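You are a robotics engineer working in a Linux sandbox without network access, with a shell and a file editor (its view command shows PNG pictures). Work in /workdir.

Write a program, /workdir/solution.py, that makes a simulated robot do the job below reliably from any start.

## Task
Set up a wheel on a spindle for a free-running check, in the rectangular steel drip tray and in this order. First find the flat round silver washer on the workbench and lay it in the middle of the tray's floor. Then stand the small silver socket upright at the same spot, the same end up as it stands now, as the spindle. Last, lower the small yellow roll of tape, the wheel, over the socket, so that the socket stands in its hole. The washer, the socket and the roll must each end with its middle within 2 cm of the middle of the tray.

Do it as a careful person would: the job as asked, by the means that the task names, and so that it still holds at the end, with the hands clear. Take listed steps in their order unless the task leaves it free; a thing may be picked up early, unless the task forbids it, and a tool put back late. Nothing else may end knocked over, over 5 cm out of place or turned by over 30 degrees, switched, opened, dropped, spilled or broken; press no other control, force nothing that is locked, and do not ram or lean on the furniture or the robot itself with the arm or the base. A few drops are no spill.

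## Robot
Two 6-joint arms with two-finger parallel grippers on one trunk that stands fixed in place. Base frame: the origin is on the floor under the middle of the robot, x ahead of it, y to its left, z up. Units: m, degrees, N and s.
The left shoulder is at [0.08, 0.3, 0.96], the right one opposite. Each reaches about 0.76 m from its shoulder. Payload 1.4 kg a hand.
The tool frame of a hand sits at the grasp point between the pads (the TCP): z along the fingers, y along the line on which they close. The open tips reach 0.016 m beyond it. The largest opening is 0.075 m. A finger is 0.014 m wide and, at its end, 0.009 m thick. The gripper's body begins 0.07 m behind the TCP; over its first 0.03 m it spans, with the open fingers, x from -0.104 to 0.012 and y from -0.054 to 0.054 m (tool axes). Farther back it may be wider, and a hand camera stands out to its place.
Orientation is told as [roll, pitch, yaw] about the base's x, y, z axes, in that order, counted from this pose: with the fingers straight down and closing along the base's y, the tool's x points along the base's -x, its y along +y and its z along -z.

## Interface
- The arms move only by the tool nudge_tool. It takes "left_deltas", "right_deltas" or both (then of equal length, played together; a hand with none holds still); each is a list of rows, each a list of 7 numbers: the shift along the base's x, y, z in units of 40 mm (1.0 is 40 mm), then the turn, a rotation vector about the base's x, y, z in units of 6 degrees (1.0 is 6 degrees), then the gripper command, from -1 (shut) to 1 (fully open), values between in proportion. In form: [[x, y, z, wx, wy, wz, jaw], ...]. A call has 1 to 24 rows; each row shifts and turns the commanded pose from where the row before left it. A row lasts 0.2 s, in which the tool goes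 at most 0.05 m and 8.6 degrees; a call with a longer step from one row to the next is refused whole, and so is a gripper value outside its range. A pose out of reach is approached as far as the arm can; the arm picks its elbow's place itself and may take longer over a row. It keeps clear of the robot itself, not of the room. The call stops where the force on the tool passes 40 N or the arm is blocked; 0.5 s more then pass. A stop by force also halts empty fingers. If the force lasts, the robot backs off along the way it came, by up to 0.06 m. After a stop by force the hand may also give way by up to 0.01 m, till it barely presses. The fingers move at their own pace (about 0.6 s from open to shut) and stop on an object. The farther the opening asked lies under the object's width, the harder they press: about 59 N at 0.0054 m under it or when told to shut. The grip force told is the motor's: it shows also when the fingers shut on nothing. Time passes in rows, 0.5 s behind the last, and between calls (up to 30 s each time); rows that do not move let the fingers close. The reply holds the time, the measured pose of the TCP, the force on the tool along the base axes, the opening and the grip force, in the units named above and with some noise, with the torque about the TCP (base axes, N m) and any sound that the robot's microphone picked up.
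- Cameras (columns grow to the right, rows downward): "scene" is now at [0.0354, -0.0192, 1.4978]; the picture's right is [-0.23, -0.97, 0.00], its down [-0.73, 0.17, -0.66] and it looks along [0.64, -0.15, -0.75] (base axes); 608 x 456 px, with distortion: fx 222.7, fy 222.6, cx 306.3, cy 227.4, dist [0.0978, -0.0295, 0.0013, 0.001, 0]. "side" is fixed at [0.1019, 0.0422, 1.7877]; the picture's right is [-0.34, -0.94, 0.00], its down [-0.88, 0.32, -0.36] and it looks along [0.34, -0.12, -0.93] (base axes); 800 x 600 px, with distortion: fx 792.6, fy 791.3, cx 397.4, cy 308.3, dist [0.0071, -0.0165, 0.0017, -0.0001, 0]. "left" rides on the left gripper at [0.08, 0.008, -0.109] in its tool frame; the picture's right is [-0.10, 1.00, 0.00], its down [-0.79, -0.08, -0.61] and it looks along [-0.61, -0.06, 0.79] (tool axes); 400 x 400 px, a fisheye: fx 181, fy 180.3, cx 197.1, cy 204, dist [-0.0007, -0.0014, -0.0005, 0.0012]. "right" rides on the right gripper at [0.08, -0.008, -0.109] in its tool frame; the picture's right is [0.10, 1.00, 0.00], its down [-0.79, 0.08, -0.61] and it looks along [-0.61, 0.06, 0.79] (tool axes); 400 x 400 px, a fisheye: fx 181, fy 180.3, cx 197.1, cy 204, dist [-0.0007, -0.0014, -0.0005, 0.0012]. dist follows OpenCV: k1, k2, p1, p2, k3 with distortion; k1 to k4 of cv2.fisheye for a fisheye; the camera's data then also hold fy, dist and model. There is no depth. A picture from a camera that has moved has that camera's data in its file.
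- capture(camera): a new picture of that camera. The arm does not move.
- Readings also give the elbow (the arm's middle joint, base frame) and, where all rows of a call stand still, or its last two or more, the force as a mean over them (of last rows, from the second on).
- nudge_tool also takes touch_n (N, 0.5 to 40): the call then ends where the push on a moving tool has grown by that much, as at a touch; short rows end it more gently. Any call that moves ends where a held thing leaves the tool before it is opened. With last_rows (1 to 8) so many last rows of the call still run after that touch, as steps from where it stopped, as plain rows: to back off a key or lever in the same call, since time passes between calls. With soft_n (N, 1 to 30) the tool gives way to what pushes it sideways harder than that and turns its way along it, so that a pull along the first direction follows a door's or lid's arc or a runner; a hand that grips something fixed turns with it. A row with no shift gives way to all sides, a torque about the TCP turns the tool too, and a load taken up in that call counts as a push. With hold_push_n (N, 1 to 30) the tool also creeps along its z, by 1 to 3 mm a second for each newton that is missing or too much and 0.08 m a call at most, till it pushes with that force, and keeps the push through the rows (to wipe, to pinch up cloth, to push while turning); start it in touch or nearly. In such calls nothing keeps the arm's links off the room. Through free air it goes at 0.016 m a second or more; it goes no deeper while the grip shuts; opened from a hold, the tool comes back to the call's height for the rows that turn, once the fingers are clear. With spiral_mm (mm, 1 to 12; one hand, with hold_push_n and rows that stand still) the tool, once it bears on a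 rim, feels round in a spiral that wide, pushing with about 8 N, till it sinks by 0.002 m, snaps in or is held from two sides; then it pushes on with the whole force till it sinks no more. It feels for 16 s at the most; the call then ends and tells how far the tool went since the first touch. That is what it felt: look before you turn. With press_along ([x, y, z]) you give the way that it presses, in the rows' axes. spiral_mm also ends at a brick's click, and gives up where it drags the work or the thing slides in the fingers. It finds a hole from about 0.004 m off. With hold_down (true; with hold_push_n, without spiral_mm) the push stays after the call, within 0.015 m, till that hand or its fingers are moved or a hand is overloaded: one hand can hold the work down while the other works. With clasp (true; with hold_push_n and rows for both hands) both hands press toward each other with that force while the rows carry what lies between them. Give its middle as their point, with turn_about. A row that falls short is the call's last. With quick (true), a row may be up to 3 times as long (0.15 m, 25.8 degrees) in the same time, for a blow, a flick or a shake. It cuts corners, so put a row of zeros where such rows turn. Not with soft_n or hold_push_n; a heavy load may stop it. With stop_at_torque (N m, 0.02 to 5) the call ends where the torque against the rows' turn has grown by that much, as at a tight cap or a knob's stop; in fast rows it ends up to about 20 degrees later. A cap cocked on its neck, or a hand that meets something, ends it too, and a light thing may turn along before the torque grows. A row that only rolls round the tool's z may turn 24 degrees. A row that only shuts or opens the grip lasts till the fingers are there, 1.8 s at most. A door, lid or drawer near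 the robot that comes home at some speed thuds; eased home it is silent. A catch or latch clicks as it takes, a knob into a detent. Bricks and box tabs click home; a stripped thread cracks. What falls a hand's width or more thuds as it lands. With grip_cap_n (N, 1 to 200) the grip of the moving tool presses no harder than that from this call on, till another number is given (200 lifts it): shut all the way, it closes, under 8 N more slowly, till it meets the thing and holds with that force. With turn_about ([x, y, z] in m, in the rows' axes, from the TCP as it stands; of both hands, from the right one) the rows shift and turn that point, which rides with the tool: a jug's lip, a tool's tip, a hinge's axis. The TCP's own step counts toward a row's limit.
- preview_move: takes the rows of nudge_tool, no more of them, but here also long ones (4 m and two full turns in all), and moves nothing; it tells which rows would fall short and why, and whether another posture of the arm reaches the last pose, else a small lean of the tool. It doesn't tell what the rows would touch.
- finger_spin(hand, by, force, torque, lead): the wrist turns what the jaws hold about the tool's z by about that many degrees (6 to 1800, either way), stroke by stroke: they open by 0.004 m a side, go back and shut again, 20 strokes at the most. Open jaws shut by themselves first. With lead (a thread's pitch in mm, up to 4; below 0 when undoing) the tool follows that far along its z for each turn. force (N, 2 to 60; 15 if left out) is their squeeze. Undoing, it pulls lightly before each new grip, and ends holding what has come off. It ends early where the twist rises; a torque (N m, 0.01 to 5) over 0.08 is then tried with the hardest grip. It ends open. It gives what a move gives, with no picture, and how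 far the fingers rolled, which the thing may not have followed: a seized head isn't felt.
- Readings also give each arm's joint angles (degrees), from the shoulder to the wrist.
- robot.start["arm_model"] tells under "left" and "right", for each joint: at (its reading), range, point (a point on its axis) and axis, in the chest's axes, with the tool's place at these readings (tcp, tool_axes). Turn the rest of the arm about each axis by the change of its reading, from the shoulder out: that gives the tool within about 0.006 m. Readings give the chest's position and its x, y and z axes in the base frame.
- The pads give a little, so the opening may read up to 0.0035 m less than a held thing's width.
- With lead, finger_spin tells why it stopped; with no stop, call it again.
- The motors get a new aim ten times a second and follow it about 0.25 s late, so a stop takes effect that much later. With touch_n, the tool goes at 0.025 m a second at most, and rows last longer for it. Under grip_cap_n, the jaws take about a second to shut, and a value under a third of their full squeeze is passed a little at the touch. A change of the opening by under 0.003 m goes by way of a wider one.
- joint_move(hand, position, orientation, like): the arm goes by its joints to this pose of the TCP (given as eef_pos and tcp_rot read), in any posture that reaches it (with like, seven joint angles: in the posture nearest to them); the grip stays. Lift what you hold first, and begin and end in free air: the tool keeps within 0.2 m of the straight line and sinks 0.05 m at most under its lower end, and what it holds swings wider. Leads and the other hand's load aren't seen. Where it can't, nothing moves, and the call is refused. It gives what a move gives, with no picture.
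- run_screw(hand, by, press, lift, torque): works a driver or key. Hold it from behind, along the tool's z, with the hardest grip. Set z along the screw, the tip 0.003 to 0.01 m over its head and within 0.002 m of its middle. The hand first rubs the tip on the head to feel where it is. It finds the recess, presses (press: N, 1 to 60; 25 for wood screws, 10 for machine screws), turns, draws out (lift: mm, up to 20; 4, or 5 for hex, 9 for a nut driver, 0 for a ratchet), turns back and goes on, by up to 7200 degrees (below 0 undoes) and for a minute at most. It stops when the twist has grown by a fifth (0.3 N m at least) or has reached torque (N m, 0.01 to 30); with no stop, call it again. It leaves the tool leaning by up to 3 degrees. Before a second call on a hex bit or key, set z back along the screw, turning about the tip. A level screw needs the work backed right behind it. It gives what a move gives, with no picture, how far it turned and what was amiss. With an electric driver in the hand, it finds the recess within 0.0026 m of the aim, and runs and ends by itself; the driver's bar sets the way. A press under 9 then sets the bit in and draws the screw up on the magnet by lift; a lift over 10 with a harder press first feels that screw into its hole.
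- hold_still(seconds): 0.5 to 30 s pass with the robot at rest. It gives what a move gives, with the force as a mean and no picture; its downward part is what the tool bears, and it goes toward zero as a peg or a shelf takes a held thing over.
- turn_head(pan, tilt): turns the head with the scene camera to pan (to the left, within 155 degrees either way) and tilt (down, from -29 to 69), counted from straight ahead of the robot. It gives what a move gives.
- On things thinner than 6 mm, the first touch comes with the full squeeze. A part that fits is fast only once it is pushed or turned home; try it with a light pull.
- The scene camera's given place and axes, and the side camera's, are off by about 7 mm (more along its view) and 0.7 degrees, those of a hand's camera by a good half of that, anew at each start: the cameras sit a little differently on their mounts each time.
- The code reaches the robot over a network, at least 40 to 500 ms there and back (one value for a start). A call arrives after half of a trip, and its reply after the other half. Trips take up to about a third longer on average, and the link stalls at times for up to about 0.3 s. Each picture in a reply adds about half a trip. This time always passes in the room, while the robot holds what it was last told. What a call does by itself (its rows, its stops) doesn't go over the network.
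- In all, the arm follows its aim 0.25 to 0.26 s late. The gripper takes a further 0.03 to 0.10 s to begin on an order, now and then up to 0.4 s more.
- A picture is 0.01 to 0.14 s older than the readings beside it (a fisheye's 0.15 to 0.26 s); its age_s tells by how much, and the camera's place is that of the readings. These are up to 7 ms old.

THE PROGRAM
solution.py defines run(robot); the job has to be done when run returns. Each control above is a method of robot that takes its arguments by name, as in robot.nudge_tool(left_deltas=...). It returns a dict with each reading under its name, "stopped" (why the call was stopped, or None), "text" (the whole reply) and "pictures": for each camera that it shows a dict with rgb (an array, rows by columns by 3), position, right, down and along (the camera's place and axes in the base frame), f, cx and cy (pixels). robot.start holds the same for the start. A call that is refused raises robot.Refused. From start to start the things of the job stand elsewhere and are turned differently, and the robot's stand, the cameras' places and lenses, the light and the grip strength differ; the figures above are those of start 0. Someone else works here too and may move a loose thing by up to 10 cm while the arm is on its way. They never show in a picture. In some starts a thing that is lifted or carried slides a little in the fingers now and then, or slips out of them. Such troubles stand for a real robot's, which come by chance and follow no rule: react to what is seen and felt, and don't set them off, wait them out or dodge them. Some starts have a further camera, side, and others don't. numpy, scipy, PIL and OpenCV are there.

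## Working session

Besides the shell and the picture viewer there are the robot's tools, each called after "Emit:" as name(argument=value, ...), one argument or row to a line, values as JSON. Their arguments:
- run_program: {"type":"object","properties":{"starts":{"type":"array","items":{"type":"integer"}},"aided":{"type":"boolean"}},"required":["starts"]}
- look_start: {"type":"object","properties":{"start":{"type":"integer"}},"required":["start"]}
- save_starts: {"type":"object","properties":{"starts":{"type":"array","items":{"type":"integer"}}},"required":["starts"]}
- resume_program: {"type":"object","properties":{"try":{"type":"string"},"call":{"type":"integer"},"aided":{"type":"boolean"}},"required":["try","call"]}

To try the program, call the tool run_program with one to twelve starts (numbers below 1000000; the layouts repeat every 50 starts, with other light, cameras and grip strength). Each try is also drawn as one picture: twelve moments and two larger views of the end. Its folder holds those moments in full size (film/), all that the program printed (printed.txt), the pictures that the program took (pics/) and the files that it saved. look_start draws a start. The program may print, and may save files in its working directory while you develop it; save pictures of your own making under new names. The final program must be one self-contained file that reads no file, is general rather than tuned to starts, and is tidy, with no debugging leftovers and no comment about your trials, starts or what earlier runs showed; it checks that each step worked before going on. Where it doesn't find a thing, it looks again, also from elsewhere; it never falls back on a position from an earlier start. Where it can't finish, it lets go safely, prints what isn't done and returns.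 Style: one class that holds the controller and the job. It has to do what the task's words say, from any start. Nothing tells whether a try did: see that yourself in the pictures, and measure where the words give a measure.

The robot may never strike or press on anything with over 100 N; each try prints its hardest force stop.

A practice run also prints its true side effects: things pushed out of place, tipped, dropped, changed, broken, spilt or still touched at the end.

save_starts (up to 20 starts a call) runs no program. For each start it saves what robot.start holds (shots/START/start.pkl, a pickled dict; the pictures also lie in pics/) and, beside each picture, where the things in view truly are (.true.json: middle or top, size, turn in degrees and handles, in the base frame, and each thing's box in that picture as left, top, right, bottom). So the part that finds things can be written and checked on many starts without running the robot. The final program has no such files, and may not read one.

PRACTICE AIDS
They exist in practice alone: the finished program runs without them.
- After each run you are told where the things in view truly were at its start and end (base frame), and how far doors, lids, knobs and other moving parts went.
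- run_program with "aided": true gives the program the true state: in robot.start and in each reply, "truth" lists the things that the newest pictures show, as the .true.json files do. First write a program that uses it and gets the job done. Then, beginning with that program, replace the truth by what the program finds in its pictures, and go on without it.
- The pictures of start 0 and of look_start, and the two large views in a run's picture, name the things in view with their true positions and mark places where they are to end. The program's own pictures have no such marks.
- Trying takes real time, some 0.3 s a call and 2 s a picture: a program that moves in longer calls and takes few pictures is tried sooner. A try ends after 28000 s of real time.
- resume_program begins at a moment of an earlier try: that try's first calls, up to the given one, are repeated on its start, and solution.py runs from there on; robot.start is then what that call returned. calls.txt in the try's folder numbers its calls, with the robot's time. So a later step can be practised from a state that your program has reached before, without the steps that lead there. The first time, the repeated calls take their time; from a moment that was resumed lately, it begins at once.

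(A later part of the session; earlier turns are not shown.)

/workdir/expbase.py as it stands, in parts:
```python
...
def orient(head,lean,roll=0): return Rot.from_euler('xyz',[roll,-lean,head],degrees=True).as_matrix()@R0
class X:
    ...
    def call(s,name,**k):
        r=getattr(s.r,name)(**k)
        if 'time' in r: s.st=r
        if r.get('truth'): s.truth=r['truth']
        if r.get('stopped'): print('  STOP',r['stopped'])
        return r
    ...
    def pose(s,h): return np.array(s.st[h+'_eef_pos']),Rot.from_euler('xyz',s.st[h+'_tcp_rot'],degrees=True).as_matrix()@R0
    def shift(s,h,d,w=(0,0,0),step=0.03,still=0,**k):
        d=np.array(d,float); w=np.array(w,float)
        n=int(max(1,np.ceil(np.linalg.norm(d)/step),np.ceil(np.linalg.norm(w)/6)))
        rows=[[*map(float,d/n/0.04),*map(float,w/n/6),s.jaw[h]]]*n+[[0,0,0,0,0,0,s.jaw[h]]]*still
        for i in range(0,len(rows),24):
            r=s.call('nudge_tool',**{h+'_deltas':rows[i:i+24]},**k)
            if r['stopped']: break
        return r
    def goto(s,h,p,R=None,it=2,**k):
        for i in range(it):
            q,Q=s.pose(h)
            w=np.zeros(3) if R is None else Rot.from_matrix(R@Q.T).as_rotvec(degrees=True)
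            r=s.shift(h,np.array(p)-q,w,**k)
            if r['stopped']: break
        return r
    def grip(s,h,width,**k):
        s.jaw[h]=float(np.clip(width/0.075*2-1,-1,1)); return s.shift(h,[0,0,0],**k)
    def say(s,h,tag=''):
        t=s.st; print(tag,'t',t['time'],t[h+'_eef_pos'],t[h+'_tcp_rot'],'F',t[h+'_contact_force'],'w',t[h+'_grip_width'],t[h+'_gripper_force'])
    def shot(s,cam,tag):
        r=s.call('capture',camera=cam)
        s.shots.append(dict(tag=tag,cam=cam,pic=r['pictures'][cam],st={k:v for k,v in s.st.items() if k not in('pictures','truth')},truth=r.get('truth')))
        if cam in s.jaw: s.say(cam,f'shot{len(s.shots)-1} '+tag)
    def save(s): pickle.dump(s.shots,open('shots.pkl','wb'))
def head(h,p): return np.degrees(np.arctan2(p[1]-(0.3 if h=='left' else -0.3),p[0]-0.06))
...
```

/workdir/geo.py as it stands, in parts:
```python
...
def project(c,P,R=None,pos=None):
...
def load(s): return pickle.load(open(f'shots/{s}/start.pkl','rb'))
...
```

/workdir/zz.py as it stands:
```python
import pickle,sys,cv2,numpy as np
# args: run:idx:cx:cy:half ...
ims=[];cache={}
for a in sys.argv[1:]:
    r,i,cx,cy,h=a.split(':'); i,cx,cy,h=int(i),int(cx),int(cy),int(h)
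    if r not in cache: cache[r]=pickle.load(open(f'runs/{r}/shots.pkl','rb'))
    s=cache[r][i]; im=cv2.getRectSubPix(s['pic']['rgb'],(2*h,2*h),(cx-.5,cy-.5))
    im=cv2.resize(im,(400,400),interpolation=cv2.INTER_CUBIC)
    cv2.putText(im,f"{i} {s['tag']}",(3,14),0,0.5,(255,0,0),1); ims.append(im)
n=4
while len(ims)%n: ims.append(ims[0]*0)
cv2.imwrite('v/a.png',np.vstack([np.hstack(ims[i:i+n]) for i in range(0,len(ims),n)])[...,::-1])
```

View /workdir/v/a.png

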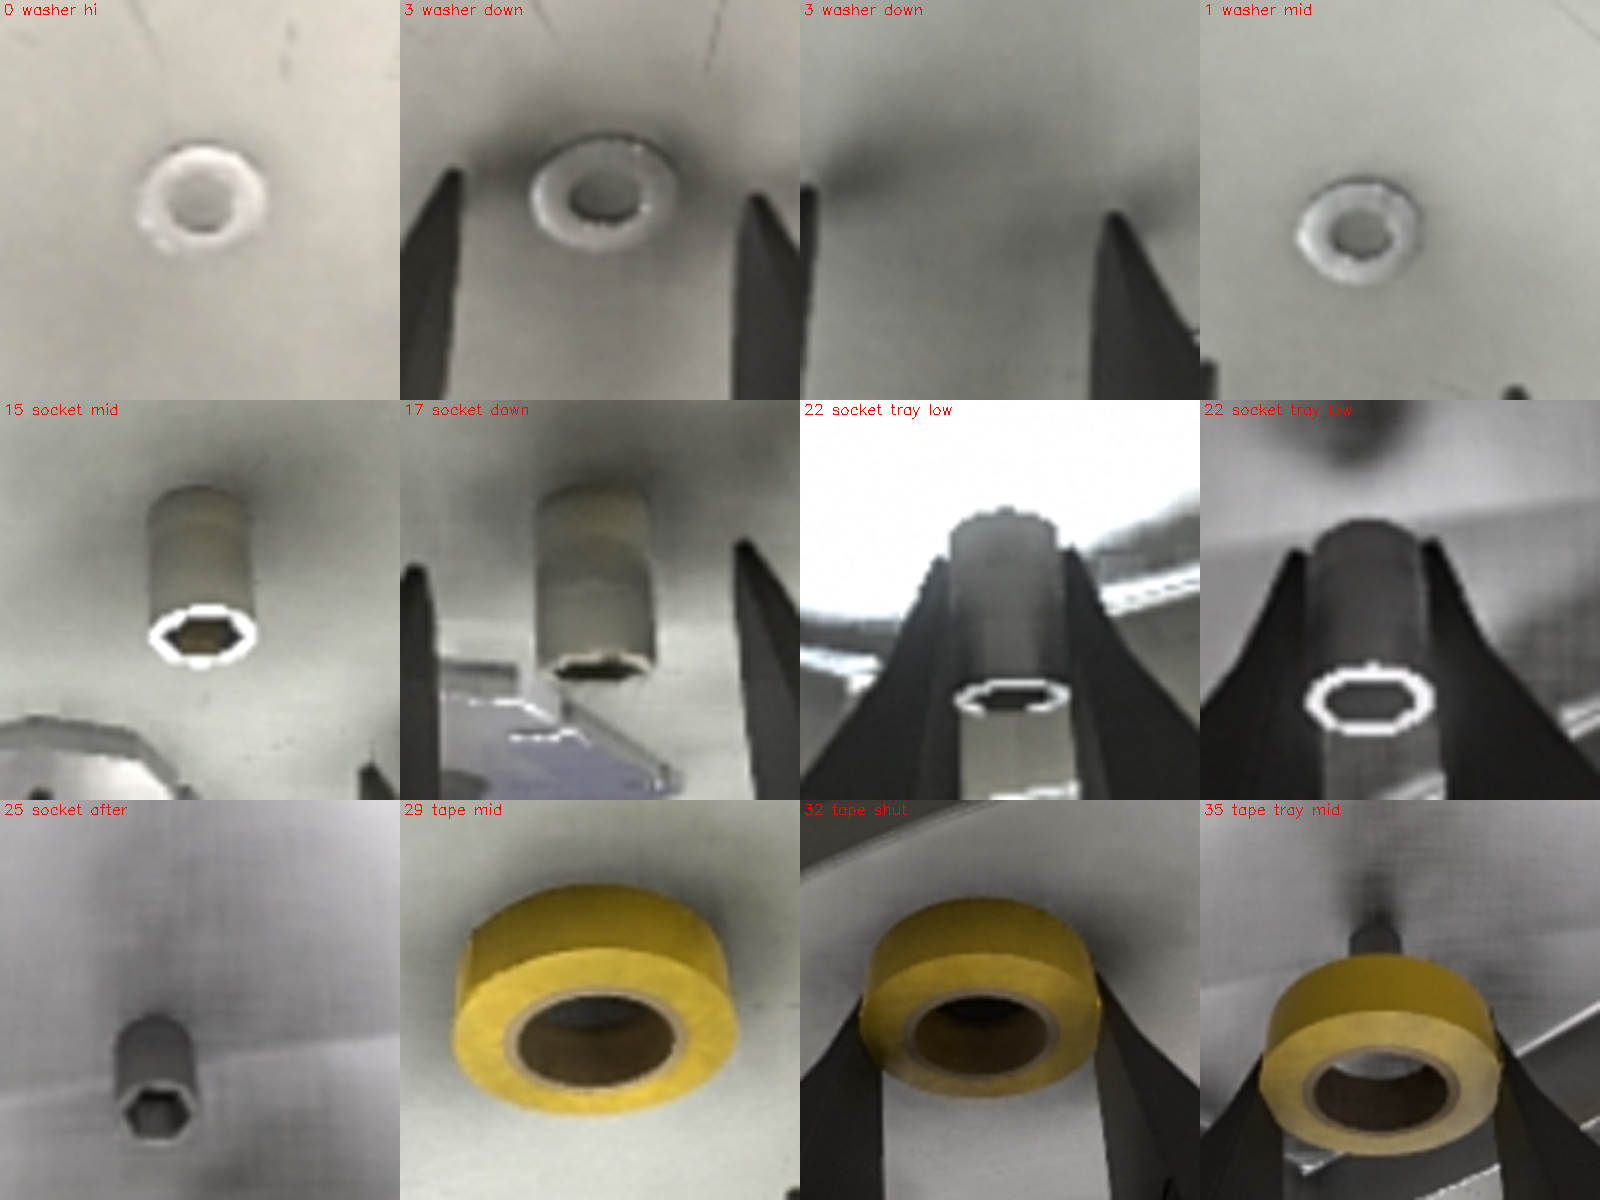

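```bash
cd /workdir; cat >> geo.py <<'E'
def rrect(a,b,r,z,n=6,m=12):
    P=[]
    cs=[(a-r,b-r,0),(-a+r,b-r,90),(-a+r,-b+r,180),(a-r,-b+r,270)]
    for i,(x,y,a0) in enumerate(cs):
        t=np.radians(a0+np.linspace(0,90,n)); arc=np.c_[x+r*np.cos(t),y+r*np.sin(t)]
        x2,y2,a2=cs[(i+1)%4]; nx=np.array([x2+r*np.cos(np.radians(a2)),y2+r*np.sin(np.radians(a2))])
        P+=list(arc)+list(np.linspace(arc[-1],nx,m+2)[1:-1])
    P=np.array(P); return np.c_[P,np.full(len(P),z)]
def place(P,c,yaw): return P@Rot.from_euler('z',yaw,degrees=True).as_matrix().T+[c[0],c[1],0]
def thing(ts,n):
    for t in ts:
        if t['name']==n: return t
def draw(im,uv,col,k=1,closed=True):
    cv2.polylines(im,[np.round(((uv+.5)*k-.5)*8).astype(np.int32)],closed,col,1,cv2.LINE_AA,3)
E
cat > t5.py <<'E'
from geo import *
ims=[]
for r,i in [('004_start0',6),('004_start0',20),('004_start19',6),('004_start19',25)]:
    s=pickle.load(open(f'runs/{r}/shots.pkl','rb'))[i]; c=s['pic']; t=thing(s['truth'],'drip tray'); C=t.get('top',t.get('centre'))
    im=cv2.resize(c['rgb'],None,fx=2,fy=2,interpolation=cv2.INTER_CUBIC)
    for a,b,rr,z,col in[(.14,.1,.015,.9,(255,0,0)),(.137,.097,.012,.854,(0,255,0))]:
        draw(im,project(c,place(rrect(a,b,rr,z),C,t['yaw'])),col,2)
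    ims.append(im[:560])
cv2.imwrite('v/a.png',np.vstack([np.hstack(ims[:2]),np.hstack(ims[2:])])[...,::-1])
E
python3 t5.py
```

```text
(no output)
```

View /workdir/v/a.png

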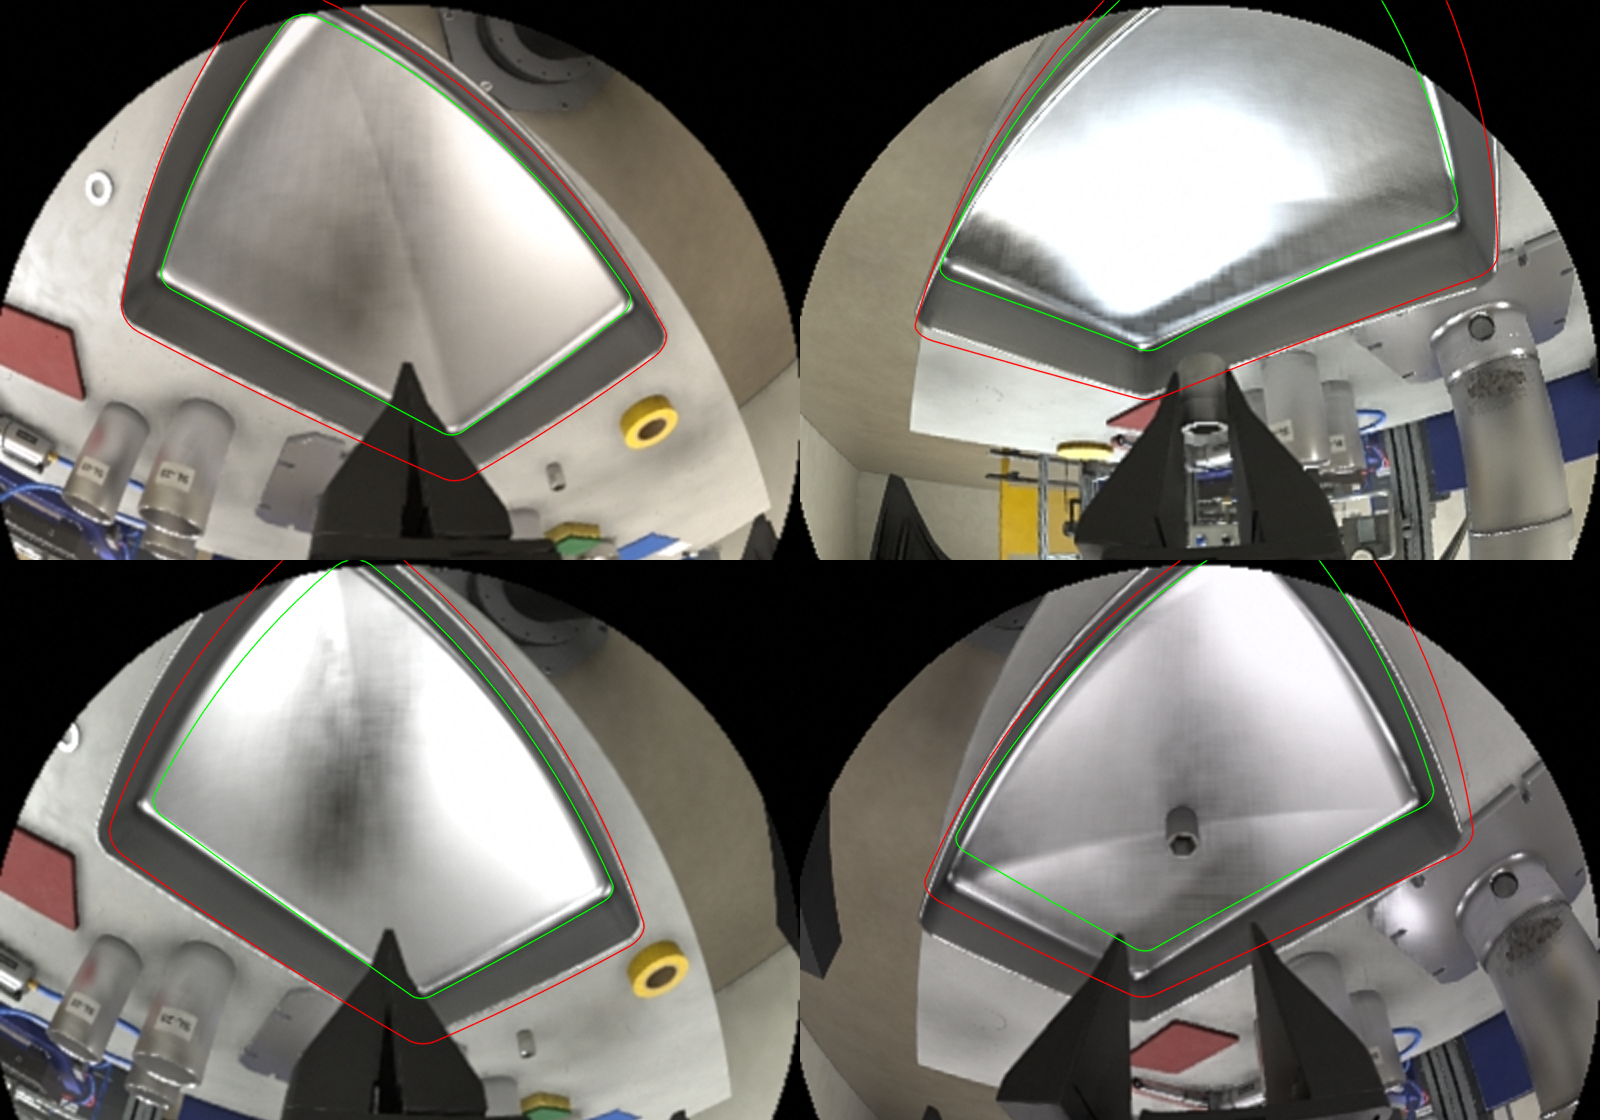

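```bash
cd /workdir; cat > lev.py <<'E'
from geo import *
def rays(c,uv):
    x=(uv[...,0]-c['cx'])/c['f']; y=(uv[...,1]-c['cy'])/c['fy']; td=np.hypot(x,y)+1e-12; d=c['dist']; th=td.copy()
    for _ in range(5):
        t2=th*th; th=td/(1+t2*(d[0]+t2*(d[1]+t2*(d[2]+t2*d[3]))))
    return np.stack([np.sin(th)*x/td,np.sin(th)*y/td,np.cos(th)],-1)
def handmask():
    m=np.zeros((400,400),np.uint8); cv2.circle(m,(199,201),192,1,-1)
    cv2.fillPoly(m,[np.array([[140,165],[260,165],[325,255],[320,285],[290,335],[262,335],[262,400],[138,400],[138,335],[100,335],[72,270],[75,250]])],0)
    return m
MASK=handmask()
def segments(c,F=260,N=900):
    g=cv2.cvtColor(c['rgb'],cv2.COLOR_RGB2GRAY)
    N=int(2*F*np.tan(1.07))
    u,v=np.meshgrid(np.arange(N)-N/2,np.arange(N)-N/2)
    d=np.stack([u/F,v/F,np.ones_like(u)],-1)
    uv=project(c,d,np.eye(3),np.zeros(3)).astype(np.float32)
    flat=cv2.remap(g,uv[...,0],uv[...,1],cv2.INTER_CUBIC)
    L=cv2.createLineSegmentDetector(cv2.LSD_REFINE_STD,scale=0.6).detect(flat)[0].reshape(-1,2,2).astype(float)
    e=np.concatenate([(L-N/2)/F,np.ones((len(L),2,1))],-1); e/=np.linalg.norm(e,axis=-1,keepdims=True)
    mid=e.sum(1); mid/=np.linalg.norm(mid,axis=-1,keepdims=True)
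    p=np.clip(np.round(project(c,mid,np.eye(3),np.zeros(3))).astype(int),0,399)
    n=np.cross(e[:,0],e[:,1]); ln=np.linalg.norm(n,axis=1); n/=ln[:,None]; ln=ln*c['f']
    ok=(MASK[p[:,1],p[:,0]]>0)&(ln>8)
    return e[ok],mid[ok],n[ok],ln[ok]
def level(c,show=False):
    e,mid,n,ln=segments(c)
    R=np.array([c['right'],c['down'],c['along']]); nw=n@R; mw=mid@R
    sig=np.hypot(0.004,0.8*ln**-1.5)
    def resid(Q):
        a=np.einsum('...ij,nj->...ni',Q,nw); m=np.einsum('...ij,nj->...ni',Q,mw)
        return a/np.sqrt(1.02-m*m)
    g=np.radians(np.arange(-8,8.1,1.0)); G=np.stack(np.meshgrid(g,g,g),-1).reshape(-1,3)
    r=np.abs(resid(Rot.from_rotvec(G).as_matrix())).min(-1)
    s2=np.hypot(sig,0.012); sc=(np.exp(-.5*(r/s2)**2)*np.log1p(0.05/s2)*np.sqrt(ln)).sum(1)
    x=G[sc.argmax()]
    for k in (3,2,1.5,1.5):
        ax=np.abs(resid(Rot.from_rotvec(x).as_matrix())).argmin(-1)
        f=lambda x:resid(Rot.from_rotvec(x).as_matrix())[np.arange(len(ax)),ax]/sig
        o=least_squares(f,x,loss='arctan',f_scale=k); x=o.x
    inl=np.abs(f(x))<2
    J=np.stack([(f(x+np.eye(3)[i]*1e-5)-f(x))/1e-5 for i in range(3)],1)[inl]
    sd=np.sqrt(np.diag(np.linalg.inv(J.T@J+np.eye(3)*10)))
    if show:
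        im=cv2.resize(c['rgb'],None,fx=1.5,fy=1.5)
        for i in range(len(e)):
            P=np.linspace(e[i,0],e[i,1],8)
            draw(im,project(c,P,np.eye(3),np.zeros(3)),[(255,0,0),(0,255,0),(0,255,255)][ax[i]] if inl[i] else (255,0,255),1.5,False)
        return im
    return x,sd,inl.sum()
R0=np.diag([-1.,1,-1])
if __name__=='__main__':
    import sys
    np.set_printoptions(precision=1,suppress=True,linewidth=200,sign=' ',floatmode='fixed')
    for i,s in enumerate(pickle.load(open(f'runs/{sys.argv[1]}/shots.pkl','rb'))):
        if s['cam'] not in('left','right'): continue
        x,sd,n=level(s['pic']); h=s['cam']
        T=Rot.from_euler('xyz',s['st'][h+'_tcp_rot'],degrees=True).as_matrix()@R0
        print(f"{i:2d} {s['tag']:18s} world",np.degrees(x),'tool',np.degrees(T.T@x),'sd',np.degrees(sd),n,np.array(s['st'][h+'_joint angles'])[[0,1,3,4,5,6]])
E
python3 lev.py 004_start0; python3 lev.py 004_start19; python3 - <<'E'
from lev import *
sh=pickle.load(open('runs/004_start0/shots.pkl','rb'))
ims=[level(sh[i]['pic'],True) for i in (1,7,15)]
cv2.imwrite('v/a.png',np.hstack(ims)[...,::-1])
E
```

```text
 0 washer hi          world [ 1.2 -1.2  8.3] tool [-2.7 -1.2 -8.0] sd [ 0.1  0.1  0.1] 44 [-2.4 42.4 47.6 79.9 90.2  0.0]
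 1 washer mid         world [ 1.5 -0.7  8.4] tool [-3.0 -0.6 -8.0] sd [ 0.1  0.1  0.1] 40 [-2.6 39.9 63.4 66.6 89.9  0.1]
 2 washer low         world [ 1.6 -1.0  8.3] tool [-3.1 -0.9 -7.9] sd [ 0.2  0.2  0.2] 39 [-2.4 39.9 69.9 59.8 89.9 -0.1]
 3 washer down        world [ 1.5 -1.2  8.3] tool [-3.0 -1.2 -7.9] sd [ 0.2  0.2  0.2] 42 [-2.5 40.6 74.2 54.9 89.9 -0.1]
 4 washer shut        world [ 0.8 -1.8  7.5] tool [-2.3 -1.8 -7.2] sd [ 0.1  0.1  0.2] 36 [-2.5 40.4 73.9 55.0 89.9  0.0]
 5 washer lifted      world [ 2.4 -0.2  9.3] tool [-3.9 -0.1 -8.8] sd [ 0.2  0.2  0.1] 45 [-2.5 40.8 53.6 76.0 89.9 -0.1]
 6 washer tray hi     world [ 1.4  0.5  8.0] tool [-2.9 -0.1 -7.6] sd [ 0.1  0.2  0.1] 61 [ 25.1  47.2  41.7  81.1  90.0   0.0]
 7 washer tray mid    world [ 1.5 -0.9  7.8] tool [-2.3 -1.4 -7.5] sd [ 0.1  0.2  0.1] 68 [ 25.4  44.7  54.4  70.9  90.0   0.1]
 8 washer tray low    world [ 1.3  0.0  8.2] tool [-2.7 -0.6 -7.9] sd [ 0.1  0.1  0.1] 58 [25.3 44.4 63.0 62.4 90.0 -0.2]
 9 washer tray down   world [ 1.9 -0.2  7.8] tool [-3.0 -1.0 -7.4] sd [ 0.1  0.1  0.1] 59 [25.4 44.4 63.0 62.3 90.0 -0.2]
10 washer open        world [ 1.4 -0.2  8.1] tool [-2.6 -0.8 -7.7] sd [ 0.1  0.1  0.1] 61 [25.4 44.4 63.0 62.3 90.0 -0.3]
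11 washer after       world [ 1.6  0.4  8.0] tool [-3.1 -0.4 -7.6] sd [ 0.1  0.2  0.1] 72 [25.3 46.7 41.6 81.0 90.0 -0.3]
14 socket hi          world [-1.0  0.6  3.8] tool [-1.3  0.3 -3.7] sd [ 0.1  0.1  0.2] 96 [ 15.1  37.7  60.0  47.4  89.7   0.0]
15 socket mid         world [-1.6  0.7  7.8] tool [-2.9  0.2 -7.5] sd [ 0.1  0.1  0.2] 77 [15.3 38.2 71.1 37.0 90.1 -0.1]
16 socket low         world [-1.0 -0.0  3.5] tool [-1.2 -0.3 -3.4] sd [ 0.1  0.1  0.3] 74 [15.1 39.4 76.9 29.9 89.8 -0.1]
17 socket down        world [-1.1  0.5  4.0] tool [-1.3  0.2 -4.0] sd [ 0.1  0.1  0.3] 72 [ 15.1  39.9  79.3  26.6  90.0   0.1]
18 socket shut        world [-1.2 -0.3  3.7] tool [-1.1 -0.6 -3.7] sd [ 0.1  0.1  0.3] 77 [ 15.1  40.3  79.4  26.5  89.9   0.2]
19 socket lifted      world [-1.0 -0.6  3.5] tool [-1.2 -0.9 -3.4] sd [ 0.1  0.1  0.3] 76 [ 15.0  39.1  63.6  45.2  89.9   0.1]
20 socket tray hi     world [-0.7  4.0  4.0] tool [ 0.5  2.3 -5.1] sd [ 0.1  0.1  0.1] 58 [44.5 56.8 28.3 61.0 90.1 -0.1]
21 socket tray mid    world [-0.2  0.8  3.9] tool [-1.6  0.4 -3.6] sd [ 0.1  0.1  0.1] 54 [44.4 51.3 46.2 47.6 89.8 -0.1]
22 socket tray low    world [-2.0 -7.2  4.3] tool [-5.4 -6.6 -1.5] sd [ 0.1  0.2  0.1] 54 [44.5 51.1 54.6 39.7 90.0 -0.1]
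23 socket tray down   world [-1.8  2.0  4.7] tool [-0.5  0.2 -5.3] sd [ 0.1  0.1  0.1] 49 [44.5 51.1 54.5 39.6 90.0 -0.1]
24 socket open        world [-1.7  2.5  4.9] tool [-0.4  0.6 -5.7] sd [ 0.1  0.1  0.1] 54 [44.5 51.2 54.0 39.8 90.0 -0.1]
25 socket after       world [-0.7  3.4  3.8] tool [ 0.2  1.9 -4.8] sd [ 0.1  0.1  0.1] 58 [44.4 56.7 28.7 60.1 90.0 -0.1]
28 tape hi            world [-1.2 -0.1  3.9] tool [-1.2 -0.4 -3.8] sd [ 0.1  0.1  0.1] 94 [16.6  9.9 99.6 36.3 90.1 -0.2]
29 tape mid           world [-1.1 -0.0  3.9] tool [-1.3 -0.3 -3.8] sd [ 0.1  0.1  0.1] 95 [  16.6   12.3  108.6   25.1   90.1    0.0]
30 tape low           world [-0.8 -0.1  3.6] tool [-1.4 -0.3 -3.4] sd [ 0.1  0.1  0.1] 88 [  16.5   14.6  113.4   18.3   89.8    0.0]
31 tape down          world [-1.1  0.1  3.7] tool [-1.2 -0.2 -3.7] sd [ 0.1  0.1  0.1] 79 [  16.6   16.4  116.2   13.1   90.1    0.0]
32 tape shut          world [-0.9  0.1  3.7] tool [-1.4 -0.1 -3.6] sd [ 0.1  0.1  0.1] 91 [  16.6   16.5  116.2   13.0   90.1    0.0]
33 tape lifted        world [-1.2 -0.1  3.7] tool [-1.1 -0.5 -3.7] sd [ 0.1  0.1  0.1] 97 [  16.5   10.7  103.4   33.4   89.9    0.0]
34 tape tray hi       world [-1.0 -0.1  4.1] tool [-1.8 -0.8 -3.8] sd [ 0.1  0.1  0.1] 54 [44.5 58.4 26.8 61.8 89.9 -0.1]
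35 tape tray mid      world [-0.4  2.4  4.0] tool [-0.6  1.5 -4.4] sd [ 0.1  0.2  0.1] 59 [44.5 51.8 46.0 47.9 89.9 -0.1]
36 tape tray down     world [-0.6  0.4  3.8] tool [-1.6 -0.1 -3.6] sd [ 0.1  0.1  0.1] 58 [44.6 51.7 46.8 46.9 90.0 -0.1]
37 tape open          world [-0.6  0.6  4.0] tool [-1.6 -0.0 -3.7] sd [ 0.1  0.1  0.1] 55 [44.6 51.4 48.7 45.3 89.9 -0.3]
38 tape after         world [-1.0  2.9  4.1] tool [-0.3  1.4 -4.9] sd [ 0.1  0.1  0.1] 70 [44.6 53.7 30.8 58.8 89.9 -0.2]
 0 washer hi          world [ 0.6 -2.3  6.6] tool [-1.8 -2.3 -6.4] sd [ 0.1  0.1  0.1] 61 [-0.9 27.8 70.6 71.1 90.2  0.1]
 1 washer mid         world [ 1.1 -1.6  7.3] tool [-2.3 -1.6 -7.0] sd [ 0.1  0.1  0.2] 43 [-1.0 29.2 82.3 59.6 89.9  0.2]
 2 washer low         world [ 1.9  0.1  7.7] tool [-3.2  0.1 -7.3] sd [ 0.1  0.1  0.2] 42 [-1.1 29.0 87.3 53.4 90.0 -0.2]
 3 washer down        world [ 0.8 -1.8  6.5] tool [-2.0 -1.8 -6.2] sd [ 0.1  0.1  0.2] 42 [-1.2 30.0 91.7 48.2 90.0 -0.2]
 4 washer shut        world [ 1.0 -1.8  6.7] tool [-2.2 -1.8 -6.4] sd [ 0.1  0.1  0.2] 43 [-1.1 30.0 91.7 47.9 90.0 -0.2]
 5 washer lifted      world [ 0.6 -2.3  6.4] tool [-1.6 -2.3 -6.2] sd [ 0.1  0.2  0.2] 56 [-1.0 28.6 74.6 67.7 90.0 -0.2]
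 6 washer tray hi     world [ 1.1 -2.3  6.1] tool [-0.7 -2.5 -6.1] sd [ 0.1  0.2  0.1] 54 [34.8 47.9 40.3 81.6 89.6 -0.2]
 7 washer tray mid    world [ 1.0 -1.6  6.2] tool [-1.0 -1.9 -6.1] sd [ 0.1  0.2  0.1] 50 [34.8 46.7 52.0 71.9 90.1 -0.1]
 8 washer tray low    world [ 0.9 -1.2  6.3] tool [-1.2 -1.5 -6.2] sd [ 0.1  0.2  0.1] 40 [ 35.0  45.4  62.2  62.5  90.2   0.0]
 9 washer tray down   world [ 0.9 -2.4  6.3] tool [-0.4 -2.5 -6.3] sd [ 0.1  0.2  0.1] 42 [ 35.0  45.4  63.2  61.7  90.2   0.0]
10 washer open        world [ 0.9 -1.3  6.2] tool [-1.1 -1.6 -6.1] sd [ 0.1  0.2  0.1] 53 [ 34.9  45.1  64.3  60.5  90.2   0.0]
11 washer after       world [ 1.3 -4.5  6.2] tool [ 0.3 -4.4 -6.3] sd [ 0.1  0.2  0.1] 53 [34.9 46.9 40.4 81.5 90.1 -0.1]
14 socket hi          world [ 1.4  2.0 -2.9] tool [-0.1  2.2  3.1] sd [ 0.1  0.1  0.3] 58 [  8.3  38.6  54.6  67.3  89.7   0.1]
15 socket mid         world [ 1.1  2.7  3.9] tool [-1.9  2.9 -3.5] sd [ 0.1  0.1  0.2] 45 [ 8.5 38.0 67.7 55.7 90.0 -0.1]
16 socket low         world [ 2.5  2.6  4.8] tool [-3.6  3.0 -3.9] sd [ 0.1  0.1  0.2] 39 [ 8.4 38.0 73.4 49.1 90.0 -0.2]
17 socket down        world [ 1.9  2.3  4.0] tool [-2.8  2.5 -3.3] sd [ 0.1  0.1  0.4] 48 [  8.3  39.1  76.7  45.4  89.9   0.1]
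18 socket shut        world [ 1.2  2.0  4.7] tool [-2.4  2.1 -4.1] sd [ 0.1  0.1  0.3] 42 [  8.5  39.1  76.7  45.5  89.9   0.2]
19 socket lifted      world [ 1.2  1.9 -7.0] tool [ 1.4  2.0  6.9] sd [ 0.1  0.1  0.2] 54 [  8.3  39.0  56.0  66.1  89.8   0.1]
20 socket tray hi     world [ 3.0  0.8  4.1] tool [-2.9  2.6 -3.3] sd [ 0.1  0.2  0.1] 64 [ 42.1  52.2  32.7  75.7  90.1   0.0]
21 socket tray mid    world [ 3.2  1.4  3.9] tool [-2.5  3.2 -3.2] sd [ 0.1  0.1  0.1] 64 [42.0 49.9 46.7 65.2 90.1 -0.2]
22 socket tray low    world [ 3.2  1.4  3.8] tool [-2.6  3.2 -3.1] sd [ 0.1  0.1  0.1] 56 [42.0 47.9 57.4 55.6 90.0 -0.1]
23 socket tray down   world [ 3.2  1.4  3.8] tool [-2.6  3.2 -3.1] sd [ 0.1  0.1  0.1] 60 [42.1 47.9 58.8 53.8 90.0 -0.1]
24 socket open        world [ 3.2  1.2  3.9] tool [-2.8  3.0 -3.1] sd [ 0.1  0.1  0.1] 58 [ 42.0  47.8  59.7  53.2  90.1   0.0]
25 socket after       world [ 3.4  1.2  3.9] tool [-3.0  3.2 -3.1] sd [ 0.1  0.1  0.0] 63 [42.0 51.2 32.7 75.3 90.0 -0.1]
28 tape hi            world [ 1.6  2.0 -2.8] tool [-0.2  2.3  3.1] sd [ 0.1  0.1  0.1] 66 [ 12.3   0.1 106.4  54.4  89.9  -0.2]
29 tape mid           world [ 1.7  2.0 -3.2] tool [-0.1  2.3  3.4] sd [ 0.1  0.1  0.1] 66 [  12.4    1.9  116.6   42.7   90.1    0.1]
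30 tape low           world [ 1.6  1.8 -3.1] tool [-0.1  2.2  3.3] sd [ 0.1  0.1  0.1] 61 [ 12.4   4.3 121.1  35.9  89.6  -0.1]
31 tape down          world [ 1.5  2.0 -3.1] tool [ 0.0  2.3  3.3] sd [ 0.1  0.1  0.1] 68 [ 12.5   5.7 124.1  31.1  89.8  -0.1]
32 tape shut          world [ 1.5  1.9 -3.2] tool [ 0.0  2.3  3.4] sd [ 0.1  0.1  0.1] 62 [  12.7    5.7  124.2   30.8   89.1    0.2]
33 tape lifted        world [ 1.1  2.0 -3.3] tool [ 0.3  2.2  3.4] sd [ 0.1  0.1  0.1] 64 [  12.4    1.4  110.2   50.7   90.7    0.0]
34 tape tray hi       world [ 3.2  1.5  4.3] tool [-2.7  3.3 -3.7] sd [ 0.1  0.1  0.1] 65 [41.9 52.9 32.2 76.5 89.8 -0.1]
35 tape tray mid      world [ 3.3  1.5  4.2] tool [-2.7  3.3 -3.5] sd [ 0.1  0.1  0.1] 63 [42.1 48.3 47.7 64.7 90.0 -0.1]
36 tape tray down     world [ 3.2  1.1  4.0] tool [-2.9  3.0 -3.3] sd [ 0.1  0.1  0.0] 60 [42.0 48.1 49.0 63.6 89.9 -0.1]
37 tape open          world [ 3.3  1.4  4.1] tool [-2.7  3.2 -3.4] sd [ 0.1  0.1  0.1] 53 [42.0 48.1 49.2 63.4 89.9 -0.1]
38 tape after         world [ 2.9  1.1  4.3] tool [-2.8  2.7 -3.6] sd [ 0.1  0.2  0.1] 60 [41.8 51.0 34.8 74.2 89.9 -0.2]
```

View /workdir/v/a.png

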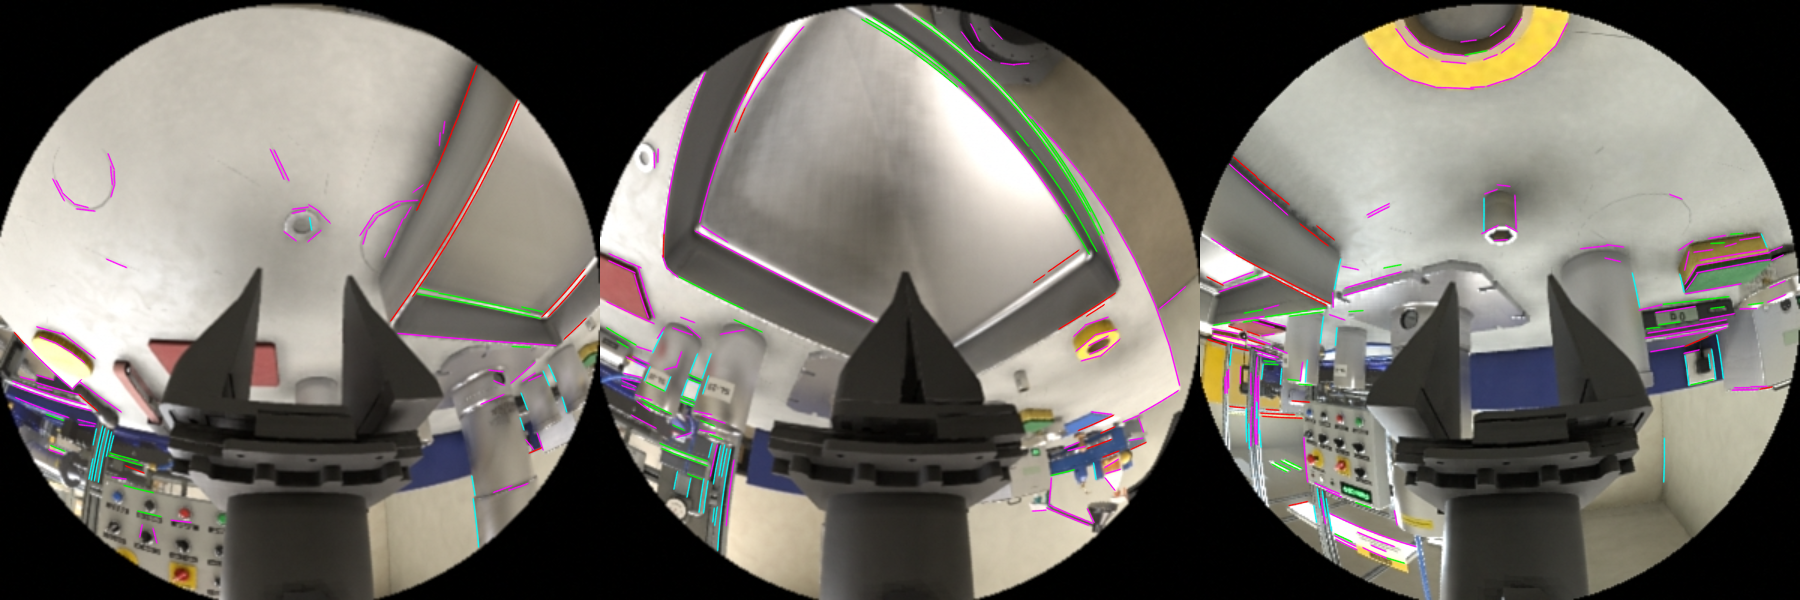

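```bash
cd /workdir; cat > e3.py <<'E'
def run(robot):
    x=X(robot)
    try: go(x)
    finally: x.save()
def go(x):
    x.call('nudge_tool',right_deltas=[[0,0,1,0,0,0,1]]*3,left_deltas=[[0,0,1,0,0,0,1]]*3)
    h='right'; O=[0.50,-0.42]
    x.goto(h,[*O,0.97],orient(head(h,O),0),it=1)
    x.grip(h,0.0)
    for lean in (0,15,30,40,48,56):
        if lean==40: O=[0.58,-0.44]
        R=orient(head(h,O),lean)
        z0={0:0.88,15:0.88,30:0.88,40:0.885,48:0.905,56:0.925}[lean]
        x.goto(h,[*O,0.94],R,it=1); x.goto(h,[*O,z0],R,it=2)
        o=[];still=0
        for i in range(18):
            z=x.pose(h)[0][2]
            r=x.shift(h,[0,0,-0.003],still=2)
            p=x.pose(h)[0]; o.append(f"{p[2]*1e3-850:.1f}/{r[h+'_contact_force'][2]:.0f}")
            still=still+1 if z-p[2]<0.0012 else 0
            if still>=4: break
        print('lean',lean,' '.join(o),p,x.st[h+'_tcp_rot'])
        if lean in (30,48): x.shot('side',f'lean{lean}')
        x.shift(h,[0,0,0.05])
    x.goto(h,[0.42,-0.3,1.03],orient(0,25),it=1)
    x.grip(h,0.04)
    x.goto(h,[0.42,-0.06,1.0],orient(0,25),it=2)
    x.goto('left',[0.42,0.16,1.05],orient(-80,45),it=2)
    x.shot('left','view'); x.shot('scene','view'); x.shot('side','view'); x.say('right')
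E
cat expbase.py e3.py > solution.py
```

```text
(no output)
```

Emit:
run_program(
  starts=[0],
)

```text
start 0: the program ran to its end; ended at 125 s after 111 calls; force stops 0; side effects: none; picture: runs/005_start0/film.png
truly, at the start (base frame, m): washer middle [0.5, -0.319, 0.851], turned 8.0 degrees; drip tray top [0.472, -0.105, 0.854], turned 83.0 degrees; socket middle [0.573, 0.161, 0.864], turned 10.0 degrees; insulating tape middle [0.457, 0.182, 0.859], turned -55.0 degrees; drip tray middle [0.472, -0.105, 0.875], turned 83.0 degrees; sponge middle [0.69, 0.37, 0.866]; filter bowl middle [0.69, 0.225, 0.91], turned -90.0 degrees; metal sleeve middle [0.69, -0.185, 0.905], turned -78.0 degrees; scouring pad middle [0.695, -0.405, 0.855]; filter bowl middle [0.8, 0.24, 0.91], turned -90.0 degrees; steel parts dish middle [0.75, 0.51, 0.871], turned -90.0 degrees; metal sleeve middle [0.75, -0.275, 0.905], turned -88.0 degrees
truly, at the end (base frame, m): washer middle [0.5, -0.319, 0.851], turned 8.0 degrees; drip tray top [0.472, -0.105, 0.854], turned 83.0 degrees; socket middle [0.573, 0.161, 0.864], turned 10.0 degrees; insulating tape middle [0.457, 0.182, 0.859], turned -55.0 degrees; drip tray middle [0.472, -0.105, 0.875], turned 83.0 degrees; metal sleeve middle [0.69, -0.185, 0.905], turned -78.0 degrees; filter bowl middle [0.69, 0.225, 0.91], turned -90.0 degrees; filter housing middle [0.755, 0.015, 0.995], turned -86.0 degrees; sponge middle [0.69, 0.37, 0.866]; metal sleeve middle [0.75, -0.275, 0.905], turned -88.0 degrees; filter bowl middle [0.8, 0.24, 0.91], turned -90.0 degrees; metal sleeve middle [0.805, -0.19, 0.905], turned -98.0 degrees
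truly, parts that move: sander trigger turns from 0 (shut) to 6 (open) degrees: -0 at the start, -0 to -0 on the way, -0 at the end
lean 0 25.6/1 19.9/1 16.8/1 16.6/2 16.5/3 16.3/4 16.3/6 [ 0.4993 -0.4207  0.8663] [0.1, 0.0, -15.6]
lean 15 31.7/1 30.1/1 28.8/2 25.0/1 22.6/2 19.8/1 16.1/2 15.9/3 15.8/6 15.6/7 15.5/9 [ 0.5015 -0.4207  0.8655] [0.1, -15.9, -15.2]
lean 30 26.0/1 25.0/2 21.6/1 18.6/2 15.4/2 15.1/3 14.9/7 14.7/7 14.6/9 [ 0.5005 -0.4201  0.8646] [-0.1, -30.1, -15.1]
lean 40 31.6/2 29.0/2 25.7/1 23.0/2 19.6/2 17.4/2 14.6/4 14.4/4 14.2/6 13.9/8 13.7/7 [ 0.5812 -0.4389  0.8637] [-0.1, -40.1, -15.0]
lean 48 50.0/1 47.0/2 43.8/1 40.2/2 38.3/3 34.9/2 31.7/1 29.7/2 25.6/2 23.3/2 19.4/1 16.8/2 13.9/2 13.4/2 13.1/4 12.6/5 12.3/7 [ 0.5823 -0.4399  0.8623] [0.2, -48.4, -15.2]
lean 56 71.5/1 68.5/1 66.1/1 63.0/2 59.4/1 56.7/2 54.0/1 50.1/1 47.9/2 44.7/2 41.7/2 38.6/2 35.3/3 31.9/2 29.2/2 26.2/1 24.0/2 19.9/3 [ 0.5806 -0.4403  0.8699] [0.3, -55.8, -15.1]
shot2 view t 124.6 [0.4211, 0.1604, 1.0521] [0.8, -44.9, -80.3] F [-4.9, 1.7, -2.9] w 0.0748 0.1
 t 124.6 [0.4207, -0.0592, 1.0035] [0.0, -25.7, 0.0] F [0.1, -0.8, 1.3] w 0.0401 0.2
```

```bash
cd /workdir; python3 - <<'E'
from geo import *
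sh=pickle.load(open('runs/005_start0/shots.pkl','rb'))
R0=np.diag([-1.,1,-1])
s=sh[2]; c=s['pic']; im=cv2.resize(c['rgb'],None,fx=3,fy=3,interpolation=cv2.INTER_CUBIC)
p=np.array(s['st']['right_eef_pos']); R=Rot.from_euler('xyz',s['st']['right_tcp_rot'],degrees=True).as_matrix()@R0
for P,col in [([[0,0.02,0.016],[0,0.02,0]],(255,0,0)),([[.012,.054,-.07],[-.104,.054,-.07],[-.104,.054,-.1],[.012,.054,-.1]],(0,255,0)),([[.08,-.008,-.109],[.07,-.008,-.096]],(0,255,255))]:
    draw(im,project(c,p+np.array(P)@R.T),col,3)
a=im[200:1000,150:1050]
b=cv2.resize(sh[1]['pic']['rgb'][0:400,450:800],(700,800))
cv2.imwrite('v/a.png',np.hstack([a,b])[...,::-1])
E
```

```text
(no output)
```

View /workdir/v/a.png

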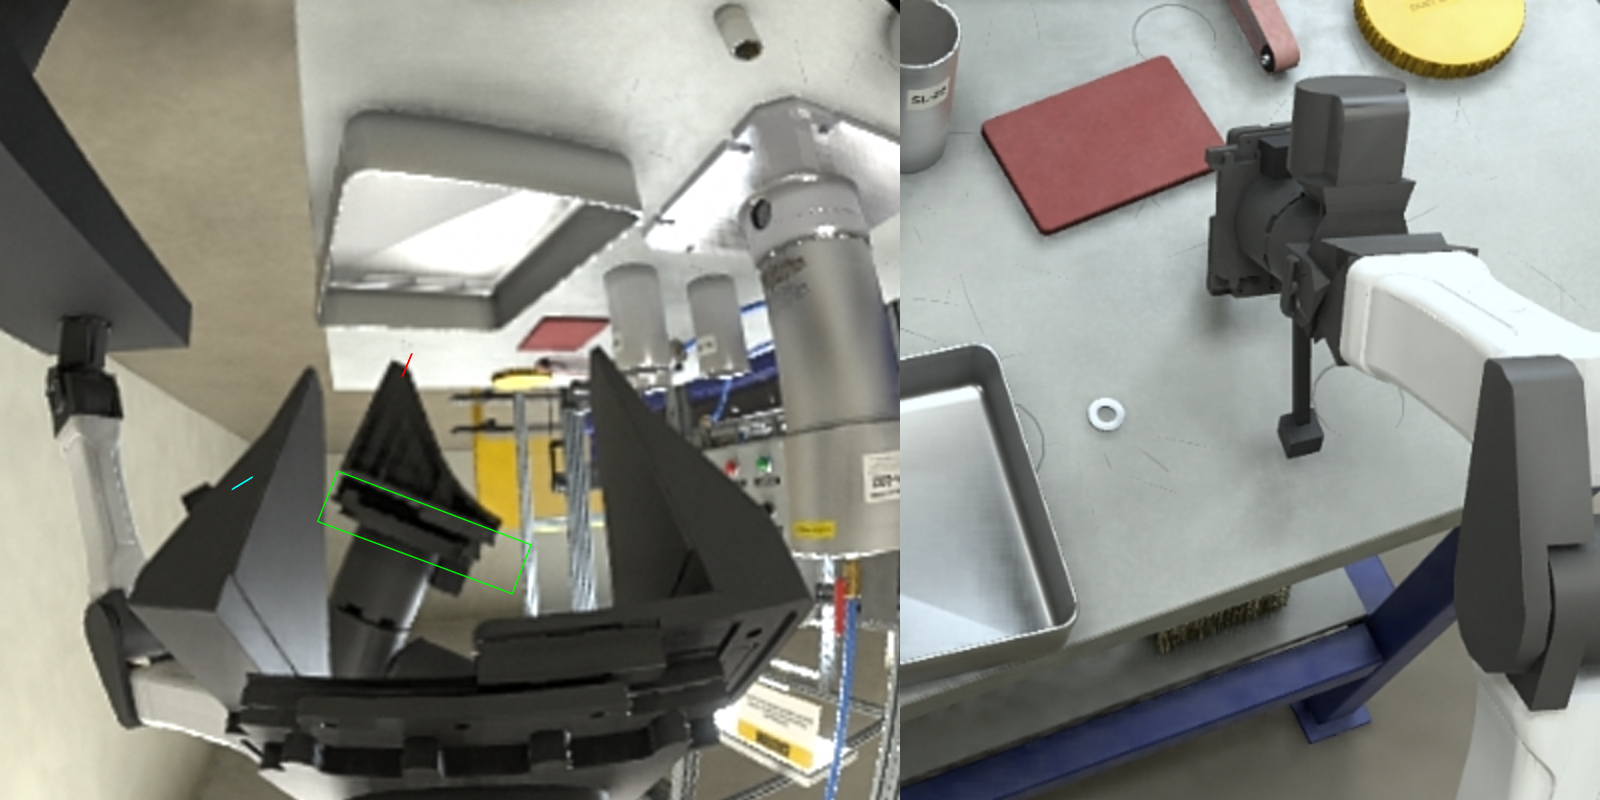

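```bash
cd /workdir; A=004_start0; B=004_start19; python3 zz.py $A:8:60:170:50 $A:8:300:90:50 $A:22:110:80:50 $A:22:345:160:50 $B:22:100:90:50 $B:22:330:130:50 $B:2:320:150:60 $B:2:230:150:60
```

```text
(no output)
```

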